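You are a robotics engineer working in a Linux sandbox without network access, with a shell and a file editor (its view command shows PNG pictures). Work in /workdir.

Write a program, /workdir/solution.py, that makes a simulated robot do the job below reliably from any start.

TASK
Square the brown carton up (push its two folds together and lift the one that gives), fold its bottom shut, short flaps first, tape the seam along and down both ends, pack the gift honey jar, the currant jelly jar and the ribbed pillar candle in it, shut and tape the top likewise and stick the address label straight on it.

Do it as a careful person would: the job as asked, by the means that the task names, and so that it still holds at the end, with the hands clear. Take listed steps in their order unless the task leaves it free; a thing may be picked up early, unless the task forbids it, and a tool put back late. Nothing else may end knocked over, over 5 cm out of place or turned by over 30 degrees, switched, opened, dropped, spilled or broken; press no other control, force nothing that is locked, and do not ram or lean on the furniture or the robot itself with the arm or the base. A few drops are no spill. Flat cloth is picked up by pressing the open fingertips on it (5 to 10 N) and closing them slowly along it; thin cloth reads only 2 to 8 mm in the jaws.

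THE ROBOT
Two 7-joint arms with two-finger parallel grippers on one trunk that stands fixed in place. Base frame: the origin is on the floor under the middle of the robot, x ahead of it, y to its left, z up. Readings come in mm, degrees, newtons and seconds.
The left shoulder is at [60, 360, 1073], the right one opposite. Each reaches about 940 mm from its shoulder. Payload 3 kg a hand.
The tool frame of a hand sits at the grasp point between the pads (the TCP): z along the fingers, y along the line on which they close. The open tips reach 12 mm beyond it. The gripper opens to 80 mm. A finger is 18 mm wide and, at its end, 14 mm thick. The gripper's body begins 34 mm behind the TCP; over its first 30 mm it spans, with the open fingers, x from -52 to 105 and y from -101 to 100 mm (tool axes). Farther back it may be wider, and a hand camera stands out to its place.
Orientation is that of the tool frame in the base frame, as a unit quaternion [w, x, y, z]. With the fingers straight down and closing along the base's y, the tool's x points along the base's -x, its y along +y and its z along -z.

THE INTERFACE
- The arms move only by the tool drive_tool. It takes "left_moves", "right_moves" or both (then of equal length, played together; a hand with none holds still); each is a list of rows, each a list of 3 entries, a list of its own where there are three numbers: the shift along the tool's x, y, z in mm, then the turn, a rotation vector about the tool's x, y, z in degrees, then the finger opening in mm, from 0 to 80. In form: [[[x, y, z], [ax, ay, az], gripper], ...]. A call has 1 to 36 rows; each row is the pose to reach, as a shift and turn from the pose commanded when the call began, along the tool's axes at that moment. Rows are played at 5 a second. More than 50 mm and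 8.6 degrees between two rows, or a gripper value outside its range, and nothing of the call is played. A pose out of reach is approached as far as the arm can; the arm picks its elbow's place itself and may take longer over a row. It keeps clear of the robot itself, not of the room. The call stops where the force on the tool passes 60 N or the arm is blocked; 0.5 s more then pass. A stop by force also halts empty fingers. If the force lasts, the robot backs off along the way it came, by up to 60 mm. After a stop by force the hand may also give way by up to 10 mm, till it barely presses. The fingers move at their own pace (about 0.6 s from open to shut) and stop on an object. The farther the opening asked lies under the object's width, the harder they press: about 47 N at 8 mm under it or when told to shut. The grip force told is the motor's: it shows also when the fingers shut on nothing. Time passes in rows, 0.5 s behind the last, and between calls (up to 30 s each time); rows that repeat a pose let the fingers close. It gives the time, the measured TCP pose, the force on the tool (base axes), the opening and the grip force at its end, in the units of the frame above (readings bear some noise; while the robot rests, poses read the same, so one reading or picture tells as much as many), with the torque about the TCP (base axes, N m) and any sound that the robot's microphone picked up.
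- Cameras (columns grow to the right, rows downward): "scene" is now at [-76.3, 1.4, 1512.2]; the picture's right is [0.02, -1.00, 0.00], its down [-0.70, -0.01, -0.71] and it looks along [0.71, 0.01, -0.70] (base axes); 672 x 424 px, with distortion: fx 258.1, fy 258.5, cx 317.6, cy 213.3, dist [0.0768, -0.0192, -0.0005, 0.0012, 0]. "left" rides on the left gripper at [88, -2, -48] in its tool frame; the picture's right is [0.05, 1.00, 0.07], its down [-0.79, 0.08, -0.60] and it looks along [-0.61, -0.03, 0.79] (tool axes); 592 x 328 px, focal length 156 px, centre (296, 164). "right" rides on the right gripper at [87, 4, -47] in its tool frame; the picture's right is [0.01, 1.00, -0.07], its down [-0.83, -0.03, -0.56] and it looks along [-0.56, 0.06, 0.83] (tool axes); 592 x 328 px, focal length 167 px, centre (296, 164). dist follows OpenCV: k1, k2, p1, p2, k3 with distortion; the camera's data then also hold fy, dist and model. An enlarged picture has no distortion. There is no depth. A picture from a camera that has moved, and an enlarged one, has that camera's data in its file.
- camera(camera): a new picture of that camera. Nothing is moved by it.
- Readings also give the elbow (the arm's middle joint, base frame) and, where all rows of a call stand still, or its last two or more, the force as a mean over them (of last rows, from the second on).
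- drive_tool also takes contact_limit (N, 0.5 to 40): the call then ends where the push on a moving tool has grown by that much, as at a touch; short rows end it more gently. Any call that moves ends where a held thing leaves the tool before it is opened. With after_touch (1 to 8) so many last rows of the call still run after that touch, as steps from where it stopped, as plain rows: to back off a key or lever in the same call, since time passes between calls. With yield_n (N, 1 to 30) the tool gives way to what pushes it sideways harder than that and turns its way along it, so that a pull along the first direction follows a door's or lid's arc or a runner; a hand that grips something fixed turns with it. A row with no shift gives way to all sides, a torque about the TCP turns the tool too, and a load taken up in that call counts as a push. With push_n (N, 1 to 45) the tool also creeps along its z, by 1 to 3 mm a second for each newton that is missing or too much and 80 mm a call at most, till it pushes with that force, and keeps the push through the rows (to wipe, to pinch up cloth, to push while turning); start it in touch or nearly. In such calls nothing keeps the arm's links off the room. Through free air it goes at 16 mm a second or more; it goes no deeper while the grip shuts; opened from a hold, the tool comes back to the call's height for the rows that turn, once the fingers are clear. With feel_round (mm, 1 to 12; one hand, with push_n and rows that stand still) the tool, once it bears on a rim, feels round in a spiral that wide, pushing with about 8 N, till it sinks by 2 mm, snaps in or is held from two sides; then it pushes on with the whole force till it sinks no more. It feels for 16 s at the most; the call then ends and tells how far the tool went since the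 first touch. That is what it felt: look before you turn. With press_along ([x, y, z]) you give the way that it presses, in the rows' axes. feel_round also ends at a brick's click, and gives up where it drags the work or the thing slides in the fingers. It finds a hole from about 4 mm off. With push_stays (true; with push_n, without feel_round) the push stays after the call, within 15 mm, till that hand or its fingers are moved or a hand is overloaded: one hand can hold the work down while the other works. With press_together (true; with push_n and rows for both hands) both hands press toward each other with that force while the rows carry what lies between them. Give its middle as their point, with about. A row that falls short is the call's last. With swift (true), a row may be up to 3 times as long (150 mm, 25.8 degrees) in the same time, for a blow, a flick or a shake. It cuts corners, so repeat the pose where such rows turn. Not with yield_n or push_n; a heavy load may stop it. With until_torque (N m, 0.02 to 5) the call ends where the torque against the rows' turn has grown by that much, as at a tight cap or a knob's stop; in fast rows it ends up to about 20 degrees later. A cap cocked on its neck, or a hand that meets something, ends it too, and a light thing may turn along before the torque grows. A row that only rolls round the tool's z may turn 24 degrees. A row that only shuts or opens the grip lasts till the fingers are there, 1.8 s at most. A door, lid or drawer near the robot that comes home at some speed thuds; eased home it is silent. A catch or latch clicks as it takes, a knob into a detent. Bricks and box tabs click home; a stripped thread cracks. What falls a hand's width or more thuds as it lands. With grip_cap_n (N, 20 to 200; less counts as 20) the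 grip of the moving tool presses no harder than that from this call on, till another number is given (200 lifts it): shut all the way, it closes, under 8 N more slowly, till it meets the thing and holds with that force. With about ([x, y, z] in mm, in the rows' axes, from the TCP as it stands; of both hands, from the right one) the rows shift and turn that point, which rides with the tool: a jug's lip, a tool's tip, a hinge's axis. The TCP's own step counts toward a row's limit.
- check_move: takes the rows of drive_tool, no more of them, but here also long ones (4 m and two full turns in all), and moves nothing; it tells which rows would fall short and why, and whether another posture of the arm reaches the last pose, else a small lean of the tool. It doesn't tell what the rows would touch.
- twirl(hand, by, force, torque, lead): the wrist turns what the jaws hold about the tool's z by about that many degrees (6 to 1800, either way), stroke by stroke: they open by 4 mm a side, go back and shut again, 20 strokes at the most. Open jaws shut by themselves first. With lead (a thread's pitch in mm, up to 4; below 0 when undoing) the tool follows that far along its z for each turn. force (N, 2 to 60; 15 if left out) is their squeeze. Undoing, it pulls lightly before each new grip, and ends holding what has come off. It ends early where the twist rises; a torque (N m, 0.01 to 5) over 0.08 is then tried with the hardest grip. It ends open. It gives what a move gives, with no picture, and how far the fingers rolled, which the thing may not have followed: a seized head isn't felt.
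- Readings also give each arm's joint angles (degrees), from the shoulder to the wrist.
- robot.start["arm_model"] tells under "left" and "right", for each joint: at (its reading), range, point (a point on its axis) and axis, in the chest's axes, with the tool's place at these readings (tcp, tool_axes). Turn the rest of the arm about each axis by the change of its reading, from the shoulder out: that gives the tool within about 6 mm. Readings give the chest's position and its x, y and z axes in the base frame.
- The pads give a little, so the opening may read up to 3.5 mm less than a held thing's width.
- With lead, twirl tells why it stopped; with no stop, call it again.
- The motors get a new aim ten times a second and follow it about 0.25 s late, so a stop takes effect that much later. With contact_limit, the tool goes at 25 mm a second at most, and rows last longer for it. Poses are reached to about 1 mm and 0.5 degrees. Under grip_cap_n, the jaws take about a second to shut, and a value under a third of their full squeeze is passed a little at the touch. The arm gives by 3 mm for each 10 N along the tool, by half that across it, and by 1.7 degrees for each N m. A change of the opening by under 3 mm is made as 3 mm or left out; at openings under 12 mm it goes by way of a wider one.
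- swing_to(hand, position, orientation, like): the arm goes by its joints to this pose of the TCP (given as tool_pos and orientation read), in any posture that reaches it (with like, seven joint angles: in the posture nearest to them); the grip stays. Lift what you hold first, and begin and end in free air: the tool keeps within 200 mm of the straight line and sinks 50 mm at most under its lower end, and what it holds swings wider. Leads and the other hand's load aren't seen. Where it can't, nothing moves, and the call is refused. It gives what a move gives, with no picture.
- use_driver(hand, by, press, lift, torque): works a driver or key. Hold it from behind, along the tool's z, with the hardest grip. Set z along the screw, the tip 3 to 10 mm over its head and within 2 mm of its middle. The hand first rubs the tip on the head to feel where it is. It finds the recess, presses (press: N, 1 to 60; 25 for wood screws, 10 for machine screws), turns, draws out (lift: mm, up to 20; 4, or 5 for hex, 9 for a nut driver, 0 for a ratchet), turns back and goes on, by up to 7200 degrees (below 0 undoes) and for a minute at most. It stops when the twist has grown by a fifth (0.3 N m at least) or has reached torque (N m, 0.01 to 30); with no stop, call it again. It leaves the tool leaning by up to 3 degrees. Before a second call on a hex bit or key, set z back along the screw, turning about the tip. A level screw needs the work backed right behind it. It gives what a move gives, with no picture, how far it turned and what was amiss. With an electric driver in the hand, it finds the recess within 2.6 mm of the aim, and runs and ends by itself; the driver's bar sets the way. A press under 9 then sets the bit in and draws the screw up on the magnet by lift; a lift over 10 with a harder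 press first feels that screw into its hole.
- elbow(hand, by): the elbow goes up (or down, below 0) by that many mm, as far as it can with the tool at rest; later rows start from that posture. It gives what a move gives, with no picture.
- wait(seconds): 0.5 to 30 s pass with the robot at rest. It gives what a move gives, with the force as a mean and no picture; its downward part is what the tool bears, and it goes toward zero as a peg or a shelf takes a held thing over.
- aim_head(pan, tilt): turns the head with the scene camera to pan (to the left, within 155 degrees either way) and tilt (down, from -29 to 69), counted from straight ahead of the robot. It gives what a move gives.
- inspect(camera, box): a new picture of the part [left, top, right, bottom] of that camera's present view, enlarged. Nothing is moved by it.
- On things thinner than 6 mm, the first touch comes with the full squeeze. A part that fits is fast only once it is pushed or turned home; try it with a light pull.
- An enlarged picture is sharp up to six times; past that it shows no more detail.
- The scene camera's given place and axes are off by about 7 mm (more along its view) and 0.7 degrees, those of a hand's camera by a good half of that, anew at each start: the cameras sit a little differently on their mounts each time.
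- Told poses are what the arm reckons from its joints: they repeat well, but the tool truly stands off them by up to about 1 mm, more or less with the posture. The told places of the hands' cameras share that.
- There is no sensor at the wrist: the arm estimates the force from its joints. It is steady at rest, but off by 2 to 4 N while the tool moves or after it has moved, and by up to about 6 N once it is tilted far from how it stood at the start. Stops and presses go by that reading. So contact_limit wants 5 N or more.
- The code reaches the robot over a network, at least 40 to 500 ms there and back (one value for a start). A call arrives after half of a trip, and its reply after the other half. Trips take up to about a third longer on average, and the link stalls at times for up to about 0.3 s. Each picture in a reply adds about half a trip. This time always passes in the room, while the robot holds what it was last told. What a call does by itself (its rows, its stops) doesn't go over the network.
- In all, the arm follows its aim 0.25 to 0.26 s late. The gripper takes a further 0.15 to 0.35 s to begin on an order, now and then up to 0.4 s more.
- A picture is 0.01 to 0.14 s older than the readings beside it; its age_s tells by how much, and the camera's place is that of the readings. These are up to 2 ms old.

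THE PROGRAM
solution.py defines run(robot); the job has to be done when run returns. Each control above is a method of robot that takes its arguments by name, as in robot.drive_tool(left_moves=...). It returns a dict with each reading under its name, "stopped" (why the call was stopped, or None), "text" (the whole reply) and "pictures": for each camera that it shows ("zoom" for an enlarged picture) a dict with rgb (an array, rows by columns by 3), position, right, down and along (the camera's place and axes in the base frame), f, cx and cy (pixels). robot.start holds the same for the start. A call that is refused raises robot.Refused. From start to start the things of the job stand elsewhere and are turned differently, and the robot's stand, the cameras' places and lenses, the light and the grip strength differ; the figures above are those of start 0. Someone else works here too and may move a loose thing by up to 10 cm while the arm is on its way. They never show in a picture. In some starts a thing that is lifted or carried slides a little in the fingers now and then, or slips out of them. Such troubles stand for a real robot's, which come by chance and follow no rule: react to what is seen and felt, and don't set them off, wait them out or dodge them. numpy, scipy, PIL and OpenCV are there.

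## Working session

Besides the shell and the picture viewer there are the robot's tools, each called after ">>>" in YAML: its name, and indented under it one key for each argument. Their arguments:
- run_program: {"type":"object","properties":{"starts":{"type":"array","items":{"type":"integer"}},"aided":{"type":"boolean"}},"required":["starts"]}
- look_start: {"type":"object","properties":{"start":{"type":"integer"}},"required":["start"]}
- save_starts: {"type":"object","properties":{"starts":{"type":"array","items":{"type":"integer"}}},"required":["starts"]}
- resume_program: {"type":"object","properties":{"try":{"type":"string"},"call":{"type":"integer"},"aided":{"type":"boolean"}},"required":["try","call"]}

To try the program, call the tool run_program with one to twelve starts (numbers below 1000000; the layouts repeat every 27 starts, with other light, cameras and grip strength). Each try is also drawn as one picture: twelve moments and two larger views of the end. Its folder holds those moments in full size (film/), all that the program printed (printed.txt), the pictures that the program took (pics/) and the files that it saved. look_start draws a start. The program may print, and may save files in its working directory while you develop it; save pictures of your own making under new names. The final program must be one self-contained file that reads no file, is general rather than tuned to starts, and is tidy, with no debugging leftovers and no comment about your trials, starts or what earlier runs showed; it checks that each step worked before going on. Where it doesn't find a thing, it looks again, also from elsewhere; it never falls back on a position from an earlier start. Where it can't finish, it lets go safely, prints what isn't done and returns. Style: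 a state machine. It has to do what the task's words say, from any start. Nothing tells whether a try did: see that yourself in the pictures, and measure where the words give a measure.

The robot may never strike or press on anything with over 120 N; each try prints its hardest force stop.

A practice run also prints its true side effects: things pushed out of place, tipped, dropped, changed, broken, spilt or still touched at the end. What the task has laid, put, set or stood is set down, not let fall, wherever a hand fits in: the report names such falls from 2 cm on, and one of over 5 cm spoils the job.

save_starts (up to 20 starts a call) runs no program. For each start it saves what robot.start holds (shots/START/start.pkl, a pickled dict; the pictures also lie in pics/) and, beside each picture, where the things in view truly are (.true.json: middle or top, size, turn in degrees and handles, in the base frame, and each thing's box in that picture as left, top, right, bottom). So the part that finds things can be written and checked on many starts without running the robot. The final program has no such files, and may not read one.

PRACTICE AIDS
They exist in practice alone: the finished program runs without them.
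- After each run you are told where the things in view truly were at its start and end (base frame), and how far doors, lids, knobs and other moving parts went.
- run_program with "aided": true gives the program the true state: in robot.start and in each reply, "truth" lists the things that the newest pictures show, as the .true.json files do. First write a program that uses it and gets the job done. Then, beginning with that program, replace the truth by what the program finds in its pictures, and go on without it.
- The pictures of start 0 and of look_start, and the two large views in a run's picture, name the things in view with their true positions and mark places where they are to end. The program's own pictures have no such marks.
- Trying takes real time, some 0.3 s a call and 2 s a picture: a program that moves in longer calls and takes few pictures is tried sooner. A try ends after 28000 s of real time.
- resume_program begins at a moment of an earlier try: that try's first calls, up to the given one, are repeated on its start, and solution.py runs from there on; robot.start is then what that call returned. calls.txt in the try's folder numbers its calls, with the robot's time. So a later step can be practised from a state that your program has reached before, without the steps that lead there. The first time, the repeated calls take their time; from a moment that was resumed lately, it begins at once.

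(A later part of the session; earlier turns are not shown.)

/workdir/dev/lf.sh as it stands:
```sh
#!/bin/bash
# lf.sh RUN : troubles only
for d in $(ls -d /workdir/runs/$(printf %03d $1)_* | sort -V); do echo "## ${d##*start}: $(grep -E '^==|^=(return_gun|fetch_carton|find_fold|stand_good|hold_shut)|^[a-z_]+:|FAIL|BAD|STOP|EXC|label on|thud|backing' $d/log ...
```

>>> run_program:
  starts: [108,109,113,114,115,117,121,125,126,127,137,139]
  aided: true

```text
start 108: the program ran to its end; ended at 1442 s after 571 calls; force stops 0; side effects: none; picture: runs/104_start108/film.png
truly, at the start (base frame, mm): gift honey jar middle [678.0, 147.0, 778.0], turned 37.0 degrees; brown carton inside top [730.0, -211.0, 826.0], turned -96.0 degrees; currant jelly jar middle [652.0, -59.0, 778.0], turned 50.0 degrees; ribbed pillar candle middle [758.0, 200.0, 773.0], turned -77.0 degrees; address label middle [835.0, 16.0, 818.0], turned -85.0 degrees; brown carton front bottom flap middle [683.0, -206.0, 745.0], turned to 0.0 degrees (shut 90.0, open 0.0); brown carton back bottom flap middle [666.0, -365.0, 754.0], turned to 0.0 degrees (shut 90.0, open 0.0); brown carton left bottom flap middle [691.0, -176.0, 751.0], turned to 0.0 degrees (shut 90.0, open 0.0); brown carton right bottom flap middle [667.0, -395.0, 747.0], turned to -0.0 degrees (shut 90.0, open 0.0); brown carton left wall middle [775.0, -185.0, 751.0], turned to 2.0 degrees (shut 90.0, open 0.0); brown carton back wall middle [755.0, -374.0, 754.0], turned to 178.0 degrees (shut 90.0, open 0.0); brown carton left top flap middle [859.0, -195.0, 751.0], turned to 0.0 degrees (shut 90.0, open 0.0); brown carton front top flap middle [860.0, -225.0, 745.0], turned to 0.0 degrees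 (shut 90.0, open 0.0); brown carton back top flap middle [843.0, -384.0, 754.0], turned to 0.0 degrees (shut 90.0, open 0.0); parcel string ball middle [819.0, 265.0, 773.0], turned -55.0 degrees
truly, at the end (base frame, mm): brown carton middle [723.0, -97.0, 793.0], turned -31.0 degrees; gift honey jar middle [640.0, -152.0, 785.0], turned 33.0 degrees; brown carton inside top [682.0, -168.0, 751.0], turned -31.0 degrees; currant jelly jar middle [722.0, -199.0, 785.0], turned 44.0 degrees; ribbed pillar candle middle [703.0, -134.0, 776.0], turned -81.0 degrees; address label middle [704.0, -137.0, 843.0], turned -120.0 degrees
truly, parts that move: brown carton front bottom flap turns from 90 (shut) to 0 (open) degrees: 0 at the start, -135.3 to 90.3 on the way, 90 at the end; brown carton back bottom flap turns from 90 (shut) to 0 (open) degrees: 0 at the start, -3 to 90.3 on the way, 90 at the end; brown carton left bottom flap turns from 90 (shut) to 0 (open) degrees: 0 at the start, -0.7 to 115.9 on the way, 89.7 at the end; brown carton right bottom flap turns from 90 (shut) to 0 (open) degrees: -0 at the start, -0 to 112.1 on the way, 89.7 at the end; brown carton left wall turns from 90 (shut) to 0 (open) degrees: 2 at the start, 2 to 135 on the way, 89.2 at the end; brown carton back wall turns from 90 (shut) to 0 (open) degrees: 178 at the start, 45 to 178 on the way, 90.8 at the end; brown carton left top flap turns from 90 (shut) to 0 (open) degrees: 0 at the start, -41.2 to 101 on the way, 89.9 at the end; brown carton front top flap turns from 90 (shut) to 0 (open) degrees: 0 at the start, -98.2 to 90.3 on the way, 90.2 at the end

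start 109: the program ran to its end; ended at 1301 s after 646 calls; force stops 0; side effects: none; picture: runs/104_start109/film.png
truly, at the start (base frame, mm): brown carton middle [719.0, -215.0, 745.0], turned -92.0 degrees; gift honey jar middle [610.0, 0.0, 779.0], turned -150.0 degrees; brown carton inside top [677.0, -214.0, 827.0], turned -92.0 degrees; currant jelly jar middle [874.0, 179.0, 779.0], turned -144.0 degrees; ribbed pillar candle middle [697.0, 44.0, 774.0], turned -92.0 degrees; address label middle [831.0, 14.0, 819.0], turned -125.0 degrees; parcel string ball middle [766.0, 198.0, 774.0], turned -38.0 degrees; brown carton front bottom flap middle [630.0, -213.0, 745.0], turned to 0.0 degrees (shut 90.0, open 0.0); brown carton back bottom flap middle [626.0, -372.0, 755.0], turned to 0.0 degrees (shut 90.0, open 0.0); brown carton left bottom flap middle [635.0, -183.0, 752.0], turned to 0.0 degrees (shut 90.0, open 0.0); brown carton right bottom flap middle [629.0, -403.0, 748.0], turned to -0.0 degrees (shut 90.0, open 0.0); label feeder middle [852.0, -1.0, 781.0], turned -125.0 degrees; brown carton left wall middle [720.0, -185.0, 752.0], turned to 2.0 degrees (shut 90.0, open 0.0); brown carton back wall middle [715.0, -375.0, 755.0], turned to 178.0 degrees (shut 90.0, open 0.0)
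truly, at the end (base frame, mm): brown carton middle [693.0, -85.0, 793.0], turned -29.0 degrees; gift honey jar middle [694.0, -188.0, 786.0], turned -153.0 degrees; brown carton inside top [654.0, -157.0, 751.0], turned -29.0 degrees; currant jelly jar middle [613.0, -145.0, 786.0], turned 123.0 degrees; ribbed pillar candle middle [676.0, -120.0, 777.0], turned 73.0 degrees; address label middle [670.0, -121.0, 844.0], turned -119.0 degrees
truly, parts that move: brown carton front bottom flap turns from 90 (shut) to 0 (open) degrees: 0 at the start, -135.1 to 90.3 on the way, 90 at the end; brown carton back bottom flap turns from 90 (shut) to 0 (open) degrees: 0 at the start, -6.9 to 90.3 on the way, 90 at the end; brown carton left bottom flap turns from 90 (shut) to 0 (open) degrees: 0 at the start, -0.7 to 116.5 on the way, 89.7 at the end; brown carton right bottom flap turns from 90 (shut) to 0 (open) degrees: -0 at the start, -0 to 119.4 on the way, 89.7 at the end; brown carton left wall turns from 90 (shut) to 0 (open) degrees: 2 at the start, 2 to 135 on the way, 88.6 at the end; brown carton back wall turns from 90 (shut) to 0 (open) degrees: 178 at the start, 45 to 178 on the way, 91.4 at the end; brown carton left top flap turns from 90 (shut) to 0 (open) degrees: 0 at the start, -42 to 101 on the way, 89.9 at the end; brown carton front top flap turns from 90 (shut) to 0 (open) degrees: 0 at the start, -98.9 to 90.3 on the way, 90.2 at the end

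start 113: the program ran to its end; ended at 1418 s after 620 calls; force stops 0; side effects: none; picture: runs/104_start113/film.png
truly, at the start (base frame, mm): gift honey jar middle [814.0, 135.0, 783.0], turned 177.0 degrees; brown carton inside top [729.0, -196.0, 831.0], turned -103.0 degrees; currant jelly jar middle [656.0, 23.0, 783.0], turned 64.0 degrees; ribbed pillar candle middle [703.0, 75.0, 778.0], turned -101.0 degrees; address label middle [830.0, 26.0, 823.0], turned -85.0 degrees; brown carton back bottom flap middle [648.0, -341.0, 759.0], turned to 0.0 degrees (shut 90.0, open 0.0); brown carton front bottom flap middle [684.0, -185.0, 750.0], turned to 0.0 degrees (shut 90.0, open 0.0); brown carton left bottom flap middle [694.0, -157.0, 756.0], turned to 0.0 degrees (shut 90.0, open 0.0); brown carton right bottom flap middle [645.0, -372.0, 752.0], turned to -0.0 degrees (shut 90.0, open 0.0); parcel string ball middle [796.0, 331.0, 778.0], turned -116.0 degrees; brown carton back wall middle [735.0, -361.0, 759.0], turned to 178.0 degrees (shut 90.0, open 0.0); label feeder middle [856.0, 28.0, 785.0], turned -85.0 degrees; brown carton left wall middle [777.0, -176.0, 756.0], turned to 2.0 degrees (shut 90.0, open 0.0); brown carton back top flap middle [821.0, -381.0, 759.0], turned to 0.0 degrees (shut 90.0, open 0.0)
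truly, at the end (base frame, mm): brown carton middle [712.0, -81.0, 798.0], turned -30.0 degrees; gift honey jar middle [630.0, -126.0, 790.0], turned -149.0 degrees; brown carton inside top [672.0, -152.0, 756.0], turned -30.0 degrees; currant jelly jar middle [713.0, -183.0, 790.0], turned 54.0 degrees; ribbed pillar candle middle [693.0, -118.0, 781.0], turned -65.0 degrees; address label middle [693.0, -120.0, 848.0], turned -120.0 degrees
truly, parts that move: brown carton back bottom flap turns from 90 (shut) to 0 (open) degrees: 0 at the start, -4.4 to 90.3 on the way, 90 at the end; brown carton front bottom flap turns from 90 (shut) to 0 (open) degrees: 0 at the start, -135.9 to 90.3 on the way, 90 at the end; brown carton left bottom flap turns from 90 (shut) to 0 (open) degrees: 0 at the start, -0.4 to 115 on the way, 89.7 at the end; brown carton right bottom flap turns from 90 (shut) to 0 (open) degrees: -0 at the start, -0 to 114.4 on the way, 89.7 at the end; brown carton back wall turns from 90 (shut) to 0 (open) degrees: 178 at the start, 45 to 178 on the way, 91.6 at the end; brown carton left wall turns from 90 (shut) to 0 (open) degrees: 2 at the start, 2 to 135 on the way, 88.4 at the end; brown carton back top flap turns from 90 (shut) to 0 (open) degrees: 0 at the start, -134.6 to 90.3 on the way, 90.1 at the end; brown carton front top flap turns from 90 (shut) to 0 (open) degrees: 0 at the start, -99.2 to 90.3 on the way, 90.2 at the end

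start 114: the program ran to its end; ended at 1367 s after 677 calls; force stops 0; side effects: none; picture: runs/104_start114/film.png
truly, at the start (base frame, mm): brown carton middle [717.0, -391.0, 748.0], turned -71.0 degrees; gift honey jar middle [776.0, 47.0, 782.0], turned 165.0 degrees; brown carton inside top [677.0, -405.0, 830.0], turned -71.0 degrees; currant jelly jar middle [683.0, 3.0, 782.0], turned 177.0 degrees; ribbed pillar candle middle [695.0, -139.0, 777.0], turned 160.0 degrees; address label middle [871.0, -102.0, 822.0], turned -94.0 degrees; brown carton left bottom flap middle [626.0, -390.0, 755.0], turned to 0.0 degrees (shut 90.0, open 0.0); label feeder middle [897.0, -104.0, 784.0], turned -94.0 degrees; brown carton front bottom flap middle [633.0, -420.0, 748.0], turned to 0.0 degrees (shut 90.0, open 0.0); parcel string ball middle [876.0, 200.0, 777.0], turned -80.0 degrees; brown carton left wall middle [707.0, -363.0, 755.0], turned to 2.0 degrees (shut 90.0, open 0.0); brown carton back bottom flap middle [685.0, -571.0, 758.0], turned to 0.0 degrees (shut 90.0, open 0.0)
truly, at the end (base frame, mm): brown carton middle [691.0, -161.0, 796.0], turned -27.0 degrees; gift honey jar middle [612.0, -209.0, 789.0], turned -157.0 degrees; brown carton inside top [654.0, -234.0, 754.0], turned -27.0 degrees; currant jelly jar middle [696.0, -262.0, 789.0], turned 168.0 degrees; ribbed pillar candle middle [678.0, -203.0, 780.0], turned -148.0 degrees; address label middle [666.0, -197.0, 847.0], turned -116.0 degrees
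truly, parts that move: brown carton left bottom flap turns from 90 (shut) to 0 (open) degrees: 0 at the start, -0.4 to 116.8 on the way, 89.7 at the end; brown carton front bottom flap turns from 90 (shut) to 0 (open) degrees: 0 at the start, -135.3 to 90.3 on the way, 90 at the end; brown carton left wall turns from 90 (shut) to 0 (open) degrees: 2 at the start, 2 to 135 on the way, 88.5 at the end; brown carton back bottom flap turns from 90 (shut) to 0 (open) degrees: 0 at the start, -5.3 to 90.3 on the way, 90 at the end; brown carton left top flap turns from 90 (shut) to 0 (open) degrees: 0 at the start, -41 to 101 on the way, 89.9 at the end; brown carton front top flap turns from 90 (shut) to 0 (open) degrees: 0 at the start, -100 to 90.3 on the way, 90.2 at the end; brown carton back wall turns from 90 (shut) to 0 (open) degrees: 178 at the start, 45 to 178 on the way, 91.5 at the end; brown carton back top flap turns from 90 (shut) to 0 (open) degrees: 0 at the start, -135 to 90.3 on the way, 90.1 at the end

start 115: the program ran to its end; ended at 1423 s after 653 calls; force stops 1, the hardest at 61 N; side effects: none; picture: runs/104_start115/film.png
truly, at the start (base frame, mm): brown carton middle [686.0, -234.0, 750.0], turned -86.0 degrees; gift honey jar middle [621.0, -4.0, 783.0], turned 41.0 degrees; brown carton inside top [644.0, -236.0, 832.0], turned -86.0 degrees; currant jelly jar middle [726.0, -41.0, 783.0], turned -114.0 degrees; ribbed pillar candle middle [714.0, 130.0, 778.0], turned -4.0 degrees; address label middle [861.0, 44.0, 823.0], turned -103.0 degrees; brown carton back bottom flap middle [608.0, -399.0, 759.0], turned to 0.0 degrees (shut 90.0, open 0.0); brown carton front bottom flap middle [598.0, -239.0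, 750.0], turned to 0.0 degrees (shut 90.0, open 0.0); brown carton left bottom flap middle [600.0, -209.0, 757.0], turned to 0.0 degrees (shut 90.0, open 0.0); brown carton back wall middle [696.0, -393.0, 759.0], turned to 178.0 degrees (shut 90.0, open 0.0); brown carton left wall middle [684.0, -204.0, 757.0], turned to 2.0 degrees (shut 90.0, open 0.0); parcel string ball middle [784.0, 296.0, 778.0], turned -75.0 degrees; brown carton back top flap middle [785.0, -387.0, 759.0], turned to 0.0 degrees (shut 90.0, open 0.0); red tape gun middle [716.0, -586.0, 777.0], turned 40.0 degrees; label feeder middle [886.0, 39.0, 786.0], turned -103.0 degrees; brown carton front top flap middle [775.0, -228.0, 750.0], turned to 0.0 degrees (shut 90.0, open 0.0)
truly, at the end (base frame, mm): brown carton middle [699.0, -81.0, 798.0], turned -30.0 degrees; gift honey jar middle [701.0, -184.0, 790.0], turned 41.0 degrees; brown carton inside top [659.0, -152.0, 756.0], turned -30.0 degrees; currant jelly jar middle [615.0, -139.0, 790.0], turned -115.0 degrees; ribbed pillar candle middle [682.0, -114.0, 782.0], turned -4.0 degrees; address label middle [677.0, -118.0, 848.0], turned -119.0 degrees
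truly, parts that move: brown carton back bottom flap turns from 90 (shut) to 0 (open) degrees: 0 at the start, -6.5 to 90.3 on the way, 90 at the end; brown carton front bottom flap turns from 90 (shut) to 0 (open) degrees: 0 at the start, -132.3 to 90.3 on the way, 90 at the end; brown carton left bottom flap turns from 90 (shut) to 0 (open) degrees: 0 at the start, 0 to 90 on the way, 89.7 at the end; brown carton back wall turns from 90 (shut) to 0 (open) degrees: 178 at the start, 45 to 178 on the way, 91.5 at the end; brown carton left wall turns from 90 (shut) to 0 (open) degrees: 2 at the start, 2 to 135 on the way, 88.5 at the end; brown carton back top flap turns from 90 (shut) to 0 (open) degrees: 0 at the start, -130.4 to 90.3 on the way, 90.1 at the end; brown carton front top flap turns from 90 (shut) to 0 (open) degrees: 0 at the start, -97.8 to 90.3 on the way, 90.2 at the end; brown carton left top flap turns from 90 (shut) to 0 (open) degrees: 0 at the start, -40.6 to 101 on the way, 89.9 at the end

start 117: the program ran to its end; ended at 1286 s after 562 calls; force stops 0; side effects: none; picture: runs/104_start117/film.png
truly, at the start (base frame, mm): gift honey jar middle [807.0, 313.0, 765.0], turned -30.0 degrees; brown carton inside top [646.0, -42.0, 814.0], turned -86.0 degrees; currant jelly jar middle [709.0, 159.0, 765.0], turned -72.0 degrees; ribbed pillar candle middle [638.0, 315.0, 760.0], turned -141.0 degrees; address label middle [903.0, 125.0, 805.0], turned -94.0 degrees; brown carton back bottom flap middle [611.0, -205.0, 741.0], turned to 0.0 degrees (shut 90.0, open 0.0); brown carton front bottom flap middle [599.0, -45.0, 732.0], turned to 0.0 degrees (shut 90.0, open 0.0); brown carton left bottom flap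 middle [601.0, -15.0, 739.0], turned to 0.0 degrees (shut 90.0, open 0.0); brown carton back wall middle [699.0, -198.0, 741.0], turned to 178.0 degrees (shut 90.0, open 0.0); brown carton left wall middle [686.0, -9.0, 739.0], turned to 2.0 degrees (shut 90.0, open 0.0); brown carton back top flap middle [788.0, -192.0, 741.0], turned to 0.0 degrees (shut 90.0, open 0.0); brown carton front top flap middle [776.0, -32.0, 732.0], turned to 0.0 degrees (shut 90.0, open 0.0); brown carton left top flap middle [770.0, -3.0, 739.0], turned to 0.0 degrees (shut 90.0, open 0.0)
truly, at the end (base frame, mm): brown carton middle [733.0, -78.0, 780.0], turned -26.0 degrees; gift honey jar middle [735.0, -180.0, 772.0], turned 143.0 degrees; brown carton inside top [698.0, -152.0, 738.0], turned -26.0 degrees; currant jelly jar middle [654.0, -140.0, 772.0], turned -83.0 degrees; ribbed pillar candle middle [716.0, -115.0, 764.0], turned -148.0 degrees; address label middle [709.0, -115.0, 830.0], turned -116.0 degrees
truly, parts that move: brown carton back bottom flap turns from 90 (shut) to 0 (open) degrees: 0 at the start, -4.3 to 90.3 on the way, 90 at the end; brown carton front bottom flap turns from 90 (shut) to 0 (open) degrees: 0 at the start, -134.5 to 90.3 on the way, 90 at the end; brown carton left bottom flap turns from 90 (shut) to 0 (open) degrees: 0 at the start, -1.4 to 114.7 on the way, 89.7 at the end; brown carton back wall turns from 90 (shut) to 0 (open) degrees: 178 at the start, 45 to 178 on the way, 91.1 at the end; brown carton left wall turns from 90 (shut) to 0 (open) degrees: 2 at the start, 2 to 135 on the way, 88.9 at the end; brown carton back top flap turns from 90 (shut) to 0 (open) degrees: 0 at the start, -133.5 to 90.3 on the way, 90.1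 at the end; brown carton front top flap turns from 90 (shut) to 0 (open) degrees: 0 at the start, -99 to 90.3 on the way, 90.2 at the end; brown carton left top flap turns from 90 (shut) to 0 (open) degrees: 0 at the start, -33.7 to 101 on the way, 89.9 at the end

start 121: the program ran to its end; ended at 1286 s after 614 calls; force stops 0; side effects: none; picture: runs/104_start121/film.png
truly, at the start (base frame, mm): brown carton middle [724.0, -316.0, 740.0], turned -97.0 degrees; gift honey jar middle [698.0, 105.0, 773.0], turned 61.0 degrees; brown carton inside top [683.0, -311.0, 821.0], turned -97.0 degrees; currant jelly jar middle [591.0, 45.0, 773.0], turned -144.0 degrees; ribbed pillar candle middle [569.0, -91.0, 768.0], turned -152.0 degrees; address label middle [782.0, -66.0, 813.0], turned -80.0 degrees; parcel string ball middle [845.0, 239.0, 768.0], turned -94.0 degrees; label feeder middle [808.0, -62.0, 775.0], turned -80.0 degrees; brown carton front bottom flap middle [636.0, -305.0, 740.0], turned to 0.0 degrees (shut 90.0, open 0.0); brown carton back bottom flap middle [616.0, -464.0, 749.0], turned to 0.0 degrees (shut 90.0, open 0.0); brown carton left bottom flap middle [644.0, -276.0, 746.0], turned to 0.0 degrees (shut 90.0, open 0.0)
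truly, at the end (base frame, mm): brown carton middle [683.0, -192.0, 788.0], turned -27.0 degrees; gift honey jar middle [601.0, -252.0, 780.0], turned 51.0 degrees; brown carton inside top [646.0, -265.0, 746.0], turned -27.0 degrees; currant jelly jar middle [685.0, -298.0, 780.0], turned -155.0 degrees; ribbed pillar candle middle [666.0, -227.0, 771.0], turned -160.0 degrees; address label middle [659.0, -230.0, 838.0], turned -117.0 degrees
truly, parts that move: brown carton front bottom flap turns from 90 (shut) to 0 (open) degrees: 0 at the start, -133.1 to 90.3 on the way, 90 at the end; brown carton back bottom flap turns from 90 (shut) to 0 (open) degrees: 0 at the start, -4 to 90.3 on the way, 90 at the end; brown carton left bottom flap turns from 90 (shut) to 0 (open) degrees: 0 at the start, -1.3 to 115.4 on the way, 89.7 at the end; brown carton left wall turns from 90 (shut) to 0 (open) degrees: 2 at the start, 2 to 135 on the way, 88.8 at the end; brown carton back wall turns from 90 (shut) to 0 (open) degrees: 178 at the start, 45 to 178 on the way, 91.2 at the end; brown carton back top flap turns from 90 (shut) to 0 (open) degrees: 0 at the start, -135.4 to 90.3 on the way, 90.1 at the end; brown carton front top flap turns from 90 (shut) to 0 (open) degrees: 0 at the start, -98.5 to 90.3 on the way, 90.2 at the end; brown carton left top flap turns from 90 (shut) to 0 (open) degrees: 0 at the start, -31 to 101 on the way, 89.9 at the end

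start 125: the program ran to its end; ended at 1255 s after 631 calls; force stops 0; side effects: none; picture: runs/104_start125/film.png
truly, at the start (base frame, mm): brown carton middle [726.0, -113.0, 740.0], turned -81.0 degrees; gift honey jar middle [709.0, 127.0, 773.0], turned -62.0 degrees; brown carton inside top [685.0, -119.0, 821.0], turned -81.0 degrees; currant jelly jar middle [751.0, 348.0, 773.0], turned -91.0 degrees; ribbed pillar candle middle [637.0, 105.0, 768.0], turned -123.0 degrees; address label middle [871.0, 158.0, 813.0], turned -89.0 degrees; brown carton back bottom flap middle [663.0, -284.0, 749.0], turned to 0.0 degrees (shut 90.0, open 0.0); brown carton front bottom flap middle [638.0, -126.0, 740.0], turned to 0.0 degrees (shut 90.0, open 0.0); brown carton left bottom flap middle [638.0, -96.0, 746.0], turned to 0.0 degrees (shut 90.0, open 0.0); brown carton right bottom flap middle [671.0, -314.0, 742.0], turned to -0.0 degrees (shut 90.0, open 0.0); brown carton back wall middle [750.0, -271.0, 749.0], turned to 178.0 degrees (shut 90.0, open 0.0); brown carton left wall middle [722.0, -83.0, 746.0], turned to 2.0 degrees (shut 90.0, open 0.0); brown carton back top flap middle [838.0, -257.0, 749.0], turned to 0.0 degrees (shut 90.0, open 0.0); brown carton front top flap middle [814.0, -99.0, 740.0], turned to 0.0 degrees (shut 90.0, open 0.0); brown carton left top flap middle [806.0, -70.0, 746.0], turned to 0.0 degrees (shut 90.0, open 0.0); parcel string ball middle [750.0, 455.0, 768.0], turned -117.0 degrees
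truly, at the end (base frame, mm): brown carton middle [731.0, -79.0, 788.0], turned -26.0 degrees; gift honey jar middle [737.0, -179.0, 780.0], turned 120.0 degrees; brown carton inside top [695.0, -152.0, 746.0], turned -26.0 degrees; currant jelly jar middle [651.0, -140.0, 780.0], turned -89.0 degrees; ribbed pillar candle middle [714.0, -114.0, 771.0], turned -120.0 degrees; address label middle [712.0, -119.0, 838.0], turned -116.0 degrees
truly, parts that move: brown carton back bottom flap turns from 90 (shut) to 0 (open) degrees: 0 at the start, -5.4 to 90.3 on the way, 90 at the end; brown carton front bottom flap turns from 90 (shut) to 0 (open) degrees: 0 at the start, -133.6 to 90.3 on the way, 90 at the end; brown carton left bottom flap turns from 90 (shut) to 0 (open) degrees: 0 at the start, -0.6 to 116.5 on the way, 89.7 at the end; brown carton right bottom flap turns from 90 (shut) to 0 (open) degrees: -0 at the start, -0 to 113.2 on the way, 89.7 at the end; brown carton back wall turns from 90 (shut) to 0 (open) degrees: 178 at the start, 45 to 178 on the way, 91.6 at the end; brown carton left wall turns from 90 (shut) to 0 (open) degrees: 2 at the start, 2 to 135 on the way, 88.4 at the end; brown carton back top flap turns from 90 (shut) to 0 (open) degrees: 0 at the start, -132.1 to 90.3 on the way, 90.1 at the end; brown carton front top flap turns from 90 (shut) to 0 (open) degrees: 0 at the start, -99 to 90.3 on the way, 90.2 at the end

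start 126: the program ran to its end; ended at 675 s after 346 calls; force stops 0; side effects: none; picture: runs/104_start126/film.png
truly, at the start (base frame, mm): brown carton middle [665.0, -23.0, 740.0], turned -82.0 degrees; gift honey jar middle [597.0, 284.0, 774.0], turned -7.0 degrees; brown carton inside top [623.0, -29.0, 822.0], turned -82.0 degrees; currant jelly jar middle [688.0, 265.0, 774.0], turned 118.0 degrees; ribbed pillar candle middle [762.0, 195.0, 769.0], turned -109.0 degrees; address label middle [863.0, 104.0, 814.0], turned -89.0 degrees; brown carton back bottom flap middle [600.0, -194.0, 750.0], turned to 0.0 degrees (shut 90.0, open 0.0); brown carton front bottom flap middle [577.0, -36.0, 740.0], turned to 0.0 degrees (shut 90.0, open 0.0); brown carton left bottom flap middle [576.0, -5.0, 747.0], turned to 0.0 degrees (shut 90.0, open 0.0); brown carton back wall middle [688.0, -181.0, 750.0], turned to 178.0 degrees (shut 90.0, open 0.0); brown carton left wall middle [660.0, 7.0, 747.0], turned to 2.0 degrees (shut 90.0, open 0.0); brown carton left top flap middle [744.0, 19.0, 747.0], turned to 0.0 degrees (shut 90.0, open 0.0); brown carton back top flap middle [775.0, -168.0, 750.0], turned to 0.0 degrees (shut 90.0, open 0.0); brown carton front top flap middle [753.0, -10.0, 740.0], turned to 0.0 degrees (shut 90.0, open 0.0); parcel string ball middle [775.0, 404.0, 769.0], turned -121.0 degrees
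truly, at the end (base frame, mm): brown carton middle [642.0, -217.0, 868.0], turned -26.0 degrees; gift honey jar middle [597.0, 284.0, 774.0], turned -7.0 degrees; brown carton inside top [678.0, -144.0, 910.0], turned -26.0 degrees; currant jelly jar middle [688.0, 265.0, 774.0], turned 118.0 degrees; ribbed pillar candle middle [762.0, 195.0, 769.0], turned -109.0 degrees; address label middle [863.0, 104.0, 814.0], turned -89.0 degrees
truly, parts that move: brown carton back bottom flap turns from 90 (shut) to 0 (open) degrees: 0 at the start, -8.6 to 90.3 on the way, 90.2 at the end; brown carton front bottom flap turns from 90 (shut) to 0 (open) degrees: 0 at the start, -131.2 to 90.3 on the way, 90 at the end; brown carton left bottom flap turns from 90 (shut) to 0 (open) degrees: 0 at the start, 0 to 115.5 on the way, 89.9 at the end; brown carton back wall turns from 90 (shut) to 0 (open) degrees: 178 at the start, 45 to 178 on the way, 92.1 at the end; brown carton left wall turns from 90 (shut) to 0 (open) degrees: 2 at the start, 2 to 135 on the way, 87.9 at the end; brown carton left top flap turns from 90 (shut) to 0 (open) degrees: 0 at the start, 0 to 2.4 on the way, 1.5 at the end; brown carton back top flap turns from 90 (shut) to 0 (open) degrees: 0 at the start, -1.3 to 8.5 on the way, 5 at the end; brown carton front top flap turns from 90 (shut) to 0 (open) degrees: 0 at the start, -2.3 to 7.7 on the way, 1 at the end

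start 127: the program ran to its end; ended at 1288 s after 587 calls; force stops 0; side effects: none; picture: runs/104_start127/film.png
truly, at the start (base frame, mm): brown carton middle [751.0, -225.0, 734.0], turned -84.0 degrees; gift honey jar middle [690.0, 101.0, 767.0], turned 62.0 degrees; brown carton inside top [709.0, -229.0, 816.0], turned -84.0 degrees; currant jelly jar middle [613.0, 121.0, 767.0], turned 20.0 degrees; ribbed pillar candle middle [641.0, -17.0, 762.0], turned 103.0 degrees; address label middle [803.0, 30.0, 808.0], turned -90.0 degrees; label feeder middle [829.0, 30.0, 770.0], turned -90.0 degrees; parcel string ball middle [812.0, 301.0, 762.0], turned -83.0 degrees; brown carton back bottom flap middle [681.0, -393.0, 744.0], turned to 0.0 degrees (shut 90.0, open 0.0); brown carton right bottom flap middle [688.0, -423.0, 737.0], turned to -0.0 degrees (shut 90.0, open 0.0); brown carton front bottom flap middle [663.0, -235.0, 734.0], turned to 0.0 degrees (shut 90.0, open 0.0); brown carton left bottom flap middle [663.0, -204.0, 741.0], turned to 0.0 degrees (shut 90.0, open 0.0); brown carton left wall middle [748.0, -195.0, 741.0], turned to 2.0 degrees (shut 90.0, open 0.0); brown carton back wall middle [769.0, -383.0, 744.0], turned to 178.0 degrees (shut 90.0, open 0.0)
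truly, at the end (base frame, mm): brown carton middle [734.0, -81.0, 782.0], turned -28.0 degrees; gift honey jar middle [652.0, -140.0, 774.0], turned -35.0 degrees; brown carton inside top [695.0, -153.0, 740.0], turned -28.0 degrees; currant jelly jar middle [731.0, -197.0, 774.0], turned 11.0 degrees; ribbed pillar candle middle [714.0, -120.0, 766.0], turned 97.0 degrees; address label middle [710.0, -118.0, 832.0], turned -118.0 degrees
truly, parts that move: brown carton back bottom flap turns from 90 (shut) to 0 (open) degrees: 0 at the start, -3 to 90.3 on the way, 90 at the end; brown carton right bottom flap turns from 90 (shut) to 0 (open) degrees: -0 at the start, -0 to 112.2 on the way, 89.7 at the end; brown carton front bottom flap turns from 90 (shut) to 0 (open) degrees: 0 at the start, -135 to 90.3 on the way, 90 at the end; brown carton left bottom flap turns from 90 (shut) to 0 (open) degrees: 0 at the start, -0.9 to 116.3 on the way, 89.7 at the end; brown carton left wall turns from 90 (shut) to 0 (open) degrees: 2 at the start, 2 to 135 on the way, 88.5 at the end; brown carton back wall turns from 90 (shut) to 0 (open) degrees: 178 at the start, 45 to 178 on the way, 91.5 at the end; brown carton left top flap turns from 90 (shut) to 0 (open) degrees: 0 at the start, -40.7 to 101 on the way, 89.9 at the end; brown carton back top flap turns from 90 (shut) to 0 (open) degrees: 0 at the start, -134.6 to 90.3 on the way, 90.1 at the end

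start 137: the program ran to its end; ended at 134 s after 95 calls; force stops 0; side effects: none; picture: runs/104_start137/film.png
truly, at the start (base frame, mm): brown carton middle [696.0, -253.0, 751.0], turned -98.0 degrees; gift honey jar middle [735.0, -84.0, 784.0], turned 71.0 degrees; brown carton inside top [654.0, -247.0, 833.0], turned -98.0 degrees; currant jelly jar middle [754.0, 133.0, 784.0], turned 48.0 degrees; ribbed pillar candle middle [701.0, 3.0, 779.0], turned 50.0 degrees; address label middle [849.0, 10.0, 825.0], turned -117.0 degrees; brown carton front bottom flap middle [608.0, -241.0, 751.0], turned to 0.0 degrees (shut 90.0, open 0.0); brown carton left bottom flap middle [616.0, -211.0, 758.0], turned to 0.0 degrees (shut 90.0, open 0.0); brown carton back bottom flap middle [585.0, -399.0, 761.0], turned to 0.0 degrees (shut 90.0, open 0.0); brown carton right bottom flap middle [584.0, -429.0, 754.0], turned to -0.0 degrees (shut 90.0, open 0.0); brown carton left wall middle [700.0, -224.0, 758.0], turned to 2.0 degrees (shut 90.0, open 0.0); brown carton back wall middle [673.0, -412.0, 761.0], turned to 178.0 degrees (shut 90.0, open 0.0); brown carton left top flap middle [784.0, -236.0, 758.0], turned to 0.0 degrees (shut 90.0, open 0.0); brown carton front top flap middle [784.0, -266.0, 751.0], turned to 0.0 degrees (shut 90.0, open 0.0); brown carton back top flap middle [760.0, -425.0, 761.0], turned to 0.0 degrees (shut 90.0, open 0.0)
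truly, at the end (base frame, mm): brown carton middle [696.0, -253.0, 751.0], turned -98.0 degrees; gift honey jar middle [813.0, -96.0, 776.0], turned 75.0 degrees; brown carton inside top [654.0, -247.0, 833.0], turned -98.0 degrees; currant jelly jar middle [754.0, 133.0, 784.0], turned 48.0 degrees; ribbed pillar candle middle [661.0, 78.0, 779.0], turned 50.0 degrees; address label middle [849.0, 10.0, 825.0], turned -117.0 degrees
truly, parts that move: brown carton front bottom flap turns from 90 (shut) to 0 (open) degrees: 0 at the start, 0 to 0 on the way, 0 at the end; brown carton left bottom flap turns from 90 (shut) to 0 (open) degrees: 0 at the start, 0 to 0 on the way, 0 at the end; brown carton back bottom flap turns from 90 (shut) to 0 (open) degrees: 0 at the start, 0 to 0 on the way, 0 at the end; brown carton right bottom flap turns from 90 (shut) to 0 (open) degrees: -0 at the start, -0 to -0 on the way, -0 at the end; brown carton left wall turns from 90 (shut) to 0 (open) degrees: 2 at the start, 2 to 2 on the way, 2 at the end; brown carton back wall turns from 90 (shut) to 0 (open) degrees: 178 at the start, 178 to 178 on the way, 178 at the end; brown carton left top flap turns from 90 (shut) to 0 (open) degrees: 0 at the start, 0 to 0 on the way, 0 at the end; brown carton front top flap turns from 90 (shut) to 0 (open) degrees: 0 at the start, 0 to 0 on the way, 0 at the end

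start 139: the program ran to its end; ended at 1327 s after 615 calls; force stops 0; side effects: none; picture: runs/104_start139/film.png
truly, at the start (base frame, mm): brown carton middle [705.0, -210.0, 742.0], turned -73.0 degrees; gift honey jar middle [625.0, 153.0, 775.0], turned -2.0 degrees; brown carton inside top [665.0, -223.0, 823.0], turned -73.0 degrees; currant jelly jar middle [647.0, 36.0, 775.0], turned -65.0 degrees; ribbed pillar candle middle [747.0, 155.0, 770.0], turned -5.0 degrees; address label middle [799.0, 15.0, 815.0], turned -82.0 degrees; brown carton left bottom flap middle [615.0, -207.0, 748.0], turned to 0.0 degrees (shut 90.0, open 0.0); brown carton front bottom flap middle [620.0, -237.0, 742.0], turned to 0.0 degrees (shut 90.0, open 0.0); brown carton left wall middle [696.0, -181.0, 748.0], turned to 2.0 degrees (shut 90.0, open 0.0); brown carton back bottom flap middle [668.0, -389.0, 751.0], turned to 0.0 degrees (shut 90.0, open 0.0); brown carton back wall middle [753.0, -363.0, 751.0], turned to 178.0 degrees (shut 90.0, open 0.0); brown carton left top flap middle [777.0, -156.0, 748.0], turned to 0.0 degrees (shut 90.0, open 0.0); brown carton front top flap middle [790.0, -184.0, 742.0], turned to 0.0 degrees (shut 90.0, open 0.0); brown carton back top flap middle [838.0, -336.0, 751.0], turned to 0.0 degrees (shut 90.0, open 0.0); parcel string ball middle [755.0, 330.0, 770.0], turned -30.0 degrees; label feeder middle [825.0, 19.0, 777.0], turned -82.0 degrees
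truly, at the end (base frame, mm): brown carton middle [706.0, -116.0, 790.0], turned -29.0 degrees; gift honey jar middle [707.0, -219.0, 782.0], turned -13.0 degrees; brown carton inside top [666.0, -187.0, 748.0], turned -29.0 degrees; currant jelly jar middle [623.0, -173.0, 782.0], turned -75.0 degrees; ribbed pillar candle middle [690.0, -153.0, 773.0], turned -16.0 degrees; address label middle [681.0, -153.0, 840.0], turned -119.0 degrees
truly, parts that move: brown carton left bottom flap turns from 90 (shut) to 0 (open) degrees: 0 at the start, -0.9 to 113.8 on the way, 89.7 at the end; brown carton front bottom flap turns from 90 (shut) to 0 (open) degrees: 0 at the start, -134.5 to 90.3 on the way, 90 at the end; brown carton left wall turns from 90 (shut) to 0 (open) degrees: 2 at the start, 2 to 135 on the way, 88.5 at the end; brown carton back bottom flap turns from 90 (shut) to 0 (open) degrees: 0 at the start, -3.8 to 90.3 on the way, 90 at the end; brown carton back wall turns from 90 (shut) to 0 (open) degrees: 178 at the start, 45 to 178 on the way, 91.5 at the end; brown carton left top flap turns from 90 (shut) to 0 (open) degrees: 0 at the start, -32.9 to 101 on the way, 89.9 at the end; brown carton front top flap turns from 90 (shut) to 0 (open) degrees: 0 at the start, -98.4 to 90.3 on the way, 90.2 at the end; brown carton back top flap turns from 90 (shut) to 0 (open) degrees: 0 at the start, -135.3 to 90.3 on the way, 90.1 at the end
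```

```bash
cd /workdir/dev; ./lf.sh 104 | cut -c1-700
```

```text
## 108:  label on lid 6,-1,0 turn -0.1 == end @569 t=1438 
## 109:  [72] carry:15 l 700,41,815 F2,-1,-0 g31 STOP row 3 (left hand): the held thing left the tool; the commanded pose is now clear_way: stopped in row 3 (left hand): the held thing left the tool; the comm ['self.move_aside(min(self.in_way, key=lambda g'] label on lid 1,0,0 turn -0.2 == end @644 t=1299 
## 113:  label on lid 5,-1,0 turn -0.2 == end @618 t=1414 
## 114:  [417] carry:15 r 640,96,818 F-0,-0,-2 g41 STOP row 3 (right hand): the held thing left the tool; the commanded pose is no pack: stopped in row 3 (right hand): the held thing left the tool; the commande ['self.carry(good, place, scripts)'] @417 good pil [674.0, -156.0, 824.0]1 FAIL good pil [674.0, -157.0, 823.0]1 FAIL label on lid -4,-1,0 turn 0.2 == end @675 t=1365 
## 115:  [121] square:7 l 609,-96,774 F-1,-1,1 g40 r 675,-380,931 F1,1,-1 g80 STOP row 34 (right hand): the force on the tool passed its square: stopped in row 34 (right hand): the force on the tool passed its limit ['bot.both(script["open"], step=4, hold=1)'] @121 =find_fold@128 fold_short: a hand met something in its way ['bot.gently(script["crease second"])'] @238 label on lid 4,0,0 turn 0.1 == end @651 t=1420 
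## 117:  label on lid -4,-1,0 turn -0.2 == end @560 t=1283 
## 121:  label on lid -1,-1,0 turn -0.2 == end @612 t=1284 
## 125:  label on lid 3,-1,0 turn -0.2 == end @629 t=1253 
## 126: turn_over: the short flap does not give way to the finger ['self.poke_in(script["reach"][-1][1])'] @260 turn_over: the short flap does not give way to the finger ['self.poke_in(script["reach"][-1][1])'] @298 turn_over: the short flap does not give way to the finger ['self.poke_in(script["reach"][-1][1])'] @336 == end @343 t=674 
## 127:  label on lid -2,-1,0 turn -0.0 == end @585 t=1285 
## 137:  [72] carry:16 l 700,-32,916 F-0,1,-2 g32 heard: thud STOP row 7 (left hand): the held thing left the tool; the commanded pose is clear_way: stopped in row 7 (left hand): the held thing left the tool; the comm ['self.move_aside(min(self.in_way, key=lambda g'] draw_good: there is no room to stand the honey jar up ['require(goal, f"there is no room to stand the'] @80 draw_good: there is no room to stand the honey jar up ['require(goal, f"there is no room to stand the'] @85 draw_good: there is no room to stand the honey jar up ['require(goal, f"there is no room to stand the'] @90 == end @93 t=134 
## 139:  label on lid -1,-1,0 turn -0.1 == end @613 t=1325 
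```

```bash
cd /workdir/dev; ls; ls src; wc -l src/*
```

```text
aid.py
arm.py
b.py
bak
bp.py
cal.py
cam.py
common.py
e.py
e1.py
ed.py
harness.py
kin.py
last.sh
lay.py
lays.py
ld.py
lf.sh
lg.sh
lib0.py
lint.py
log.txt
low.py
lt.sh
mk.sh
mont.py
off.py
old_roll.py
pv.py
reach1.py
reach2.py
rp.py
src
st.py
sv.py
t1.py
t10.py
t11.py
t12.py
t13.py
t14.py
t15.py
t16.py
t17.py
t18.py
t19.py
t2.py
t20.py
t3.py
t4.py
t5.py
t6.py
t7.py
t8.py
t9.py
tfl.py
tg.py
tgn.py
tgood.py
tr.sh
tup.py
vg.py
10_base.py
20_arm.py
30_bot.py
35_things.py
40_vision.py
45_eyes.py
50_scripts.py
55_tape.py
57_label.py
58_room.py
60_job.py
   117 src/10_base.py
    97 src/20_arm.py
   239 src/30_bot.py
    68 src/35_things.py
   296 src/40_vision.py
   280 src/45_eyes.py
   336 src/50_scripts.py
   182 src/55_tape.py
    51 src/57_label.py
   115 src/58_room.py
   767 src/60_job.py
  2548 total
```

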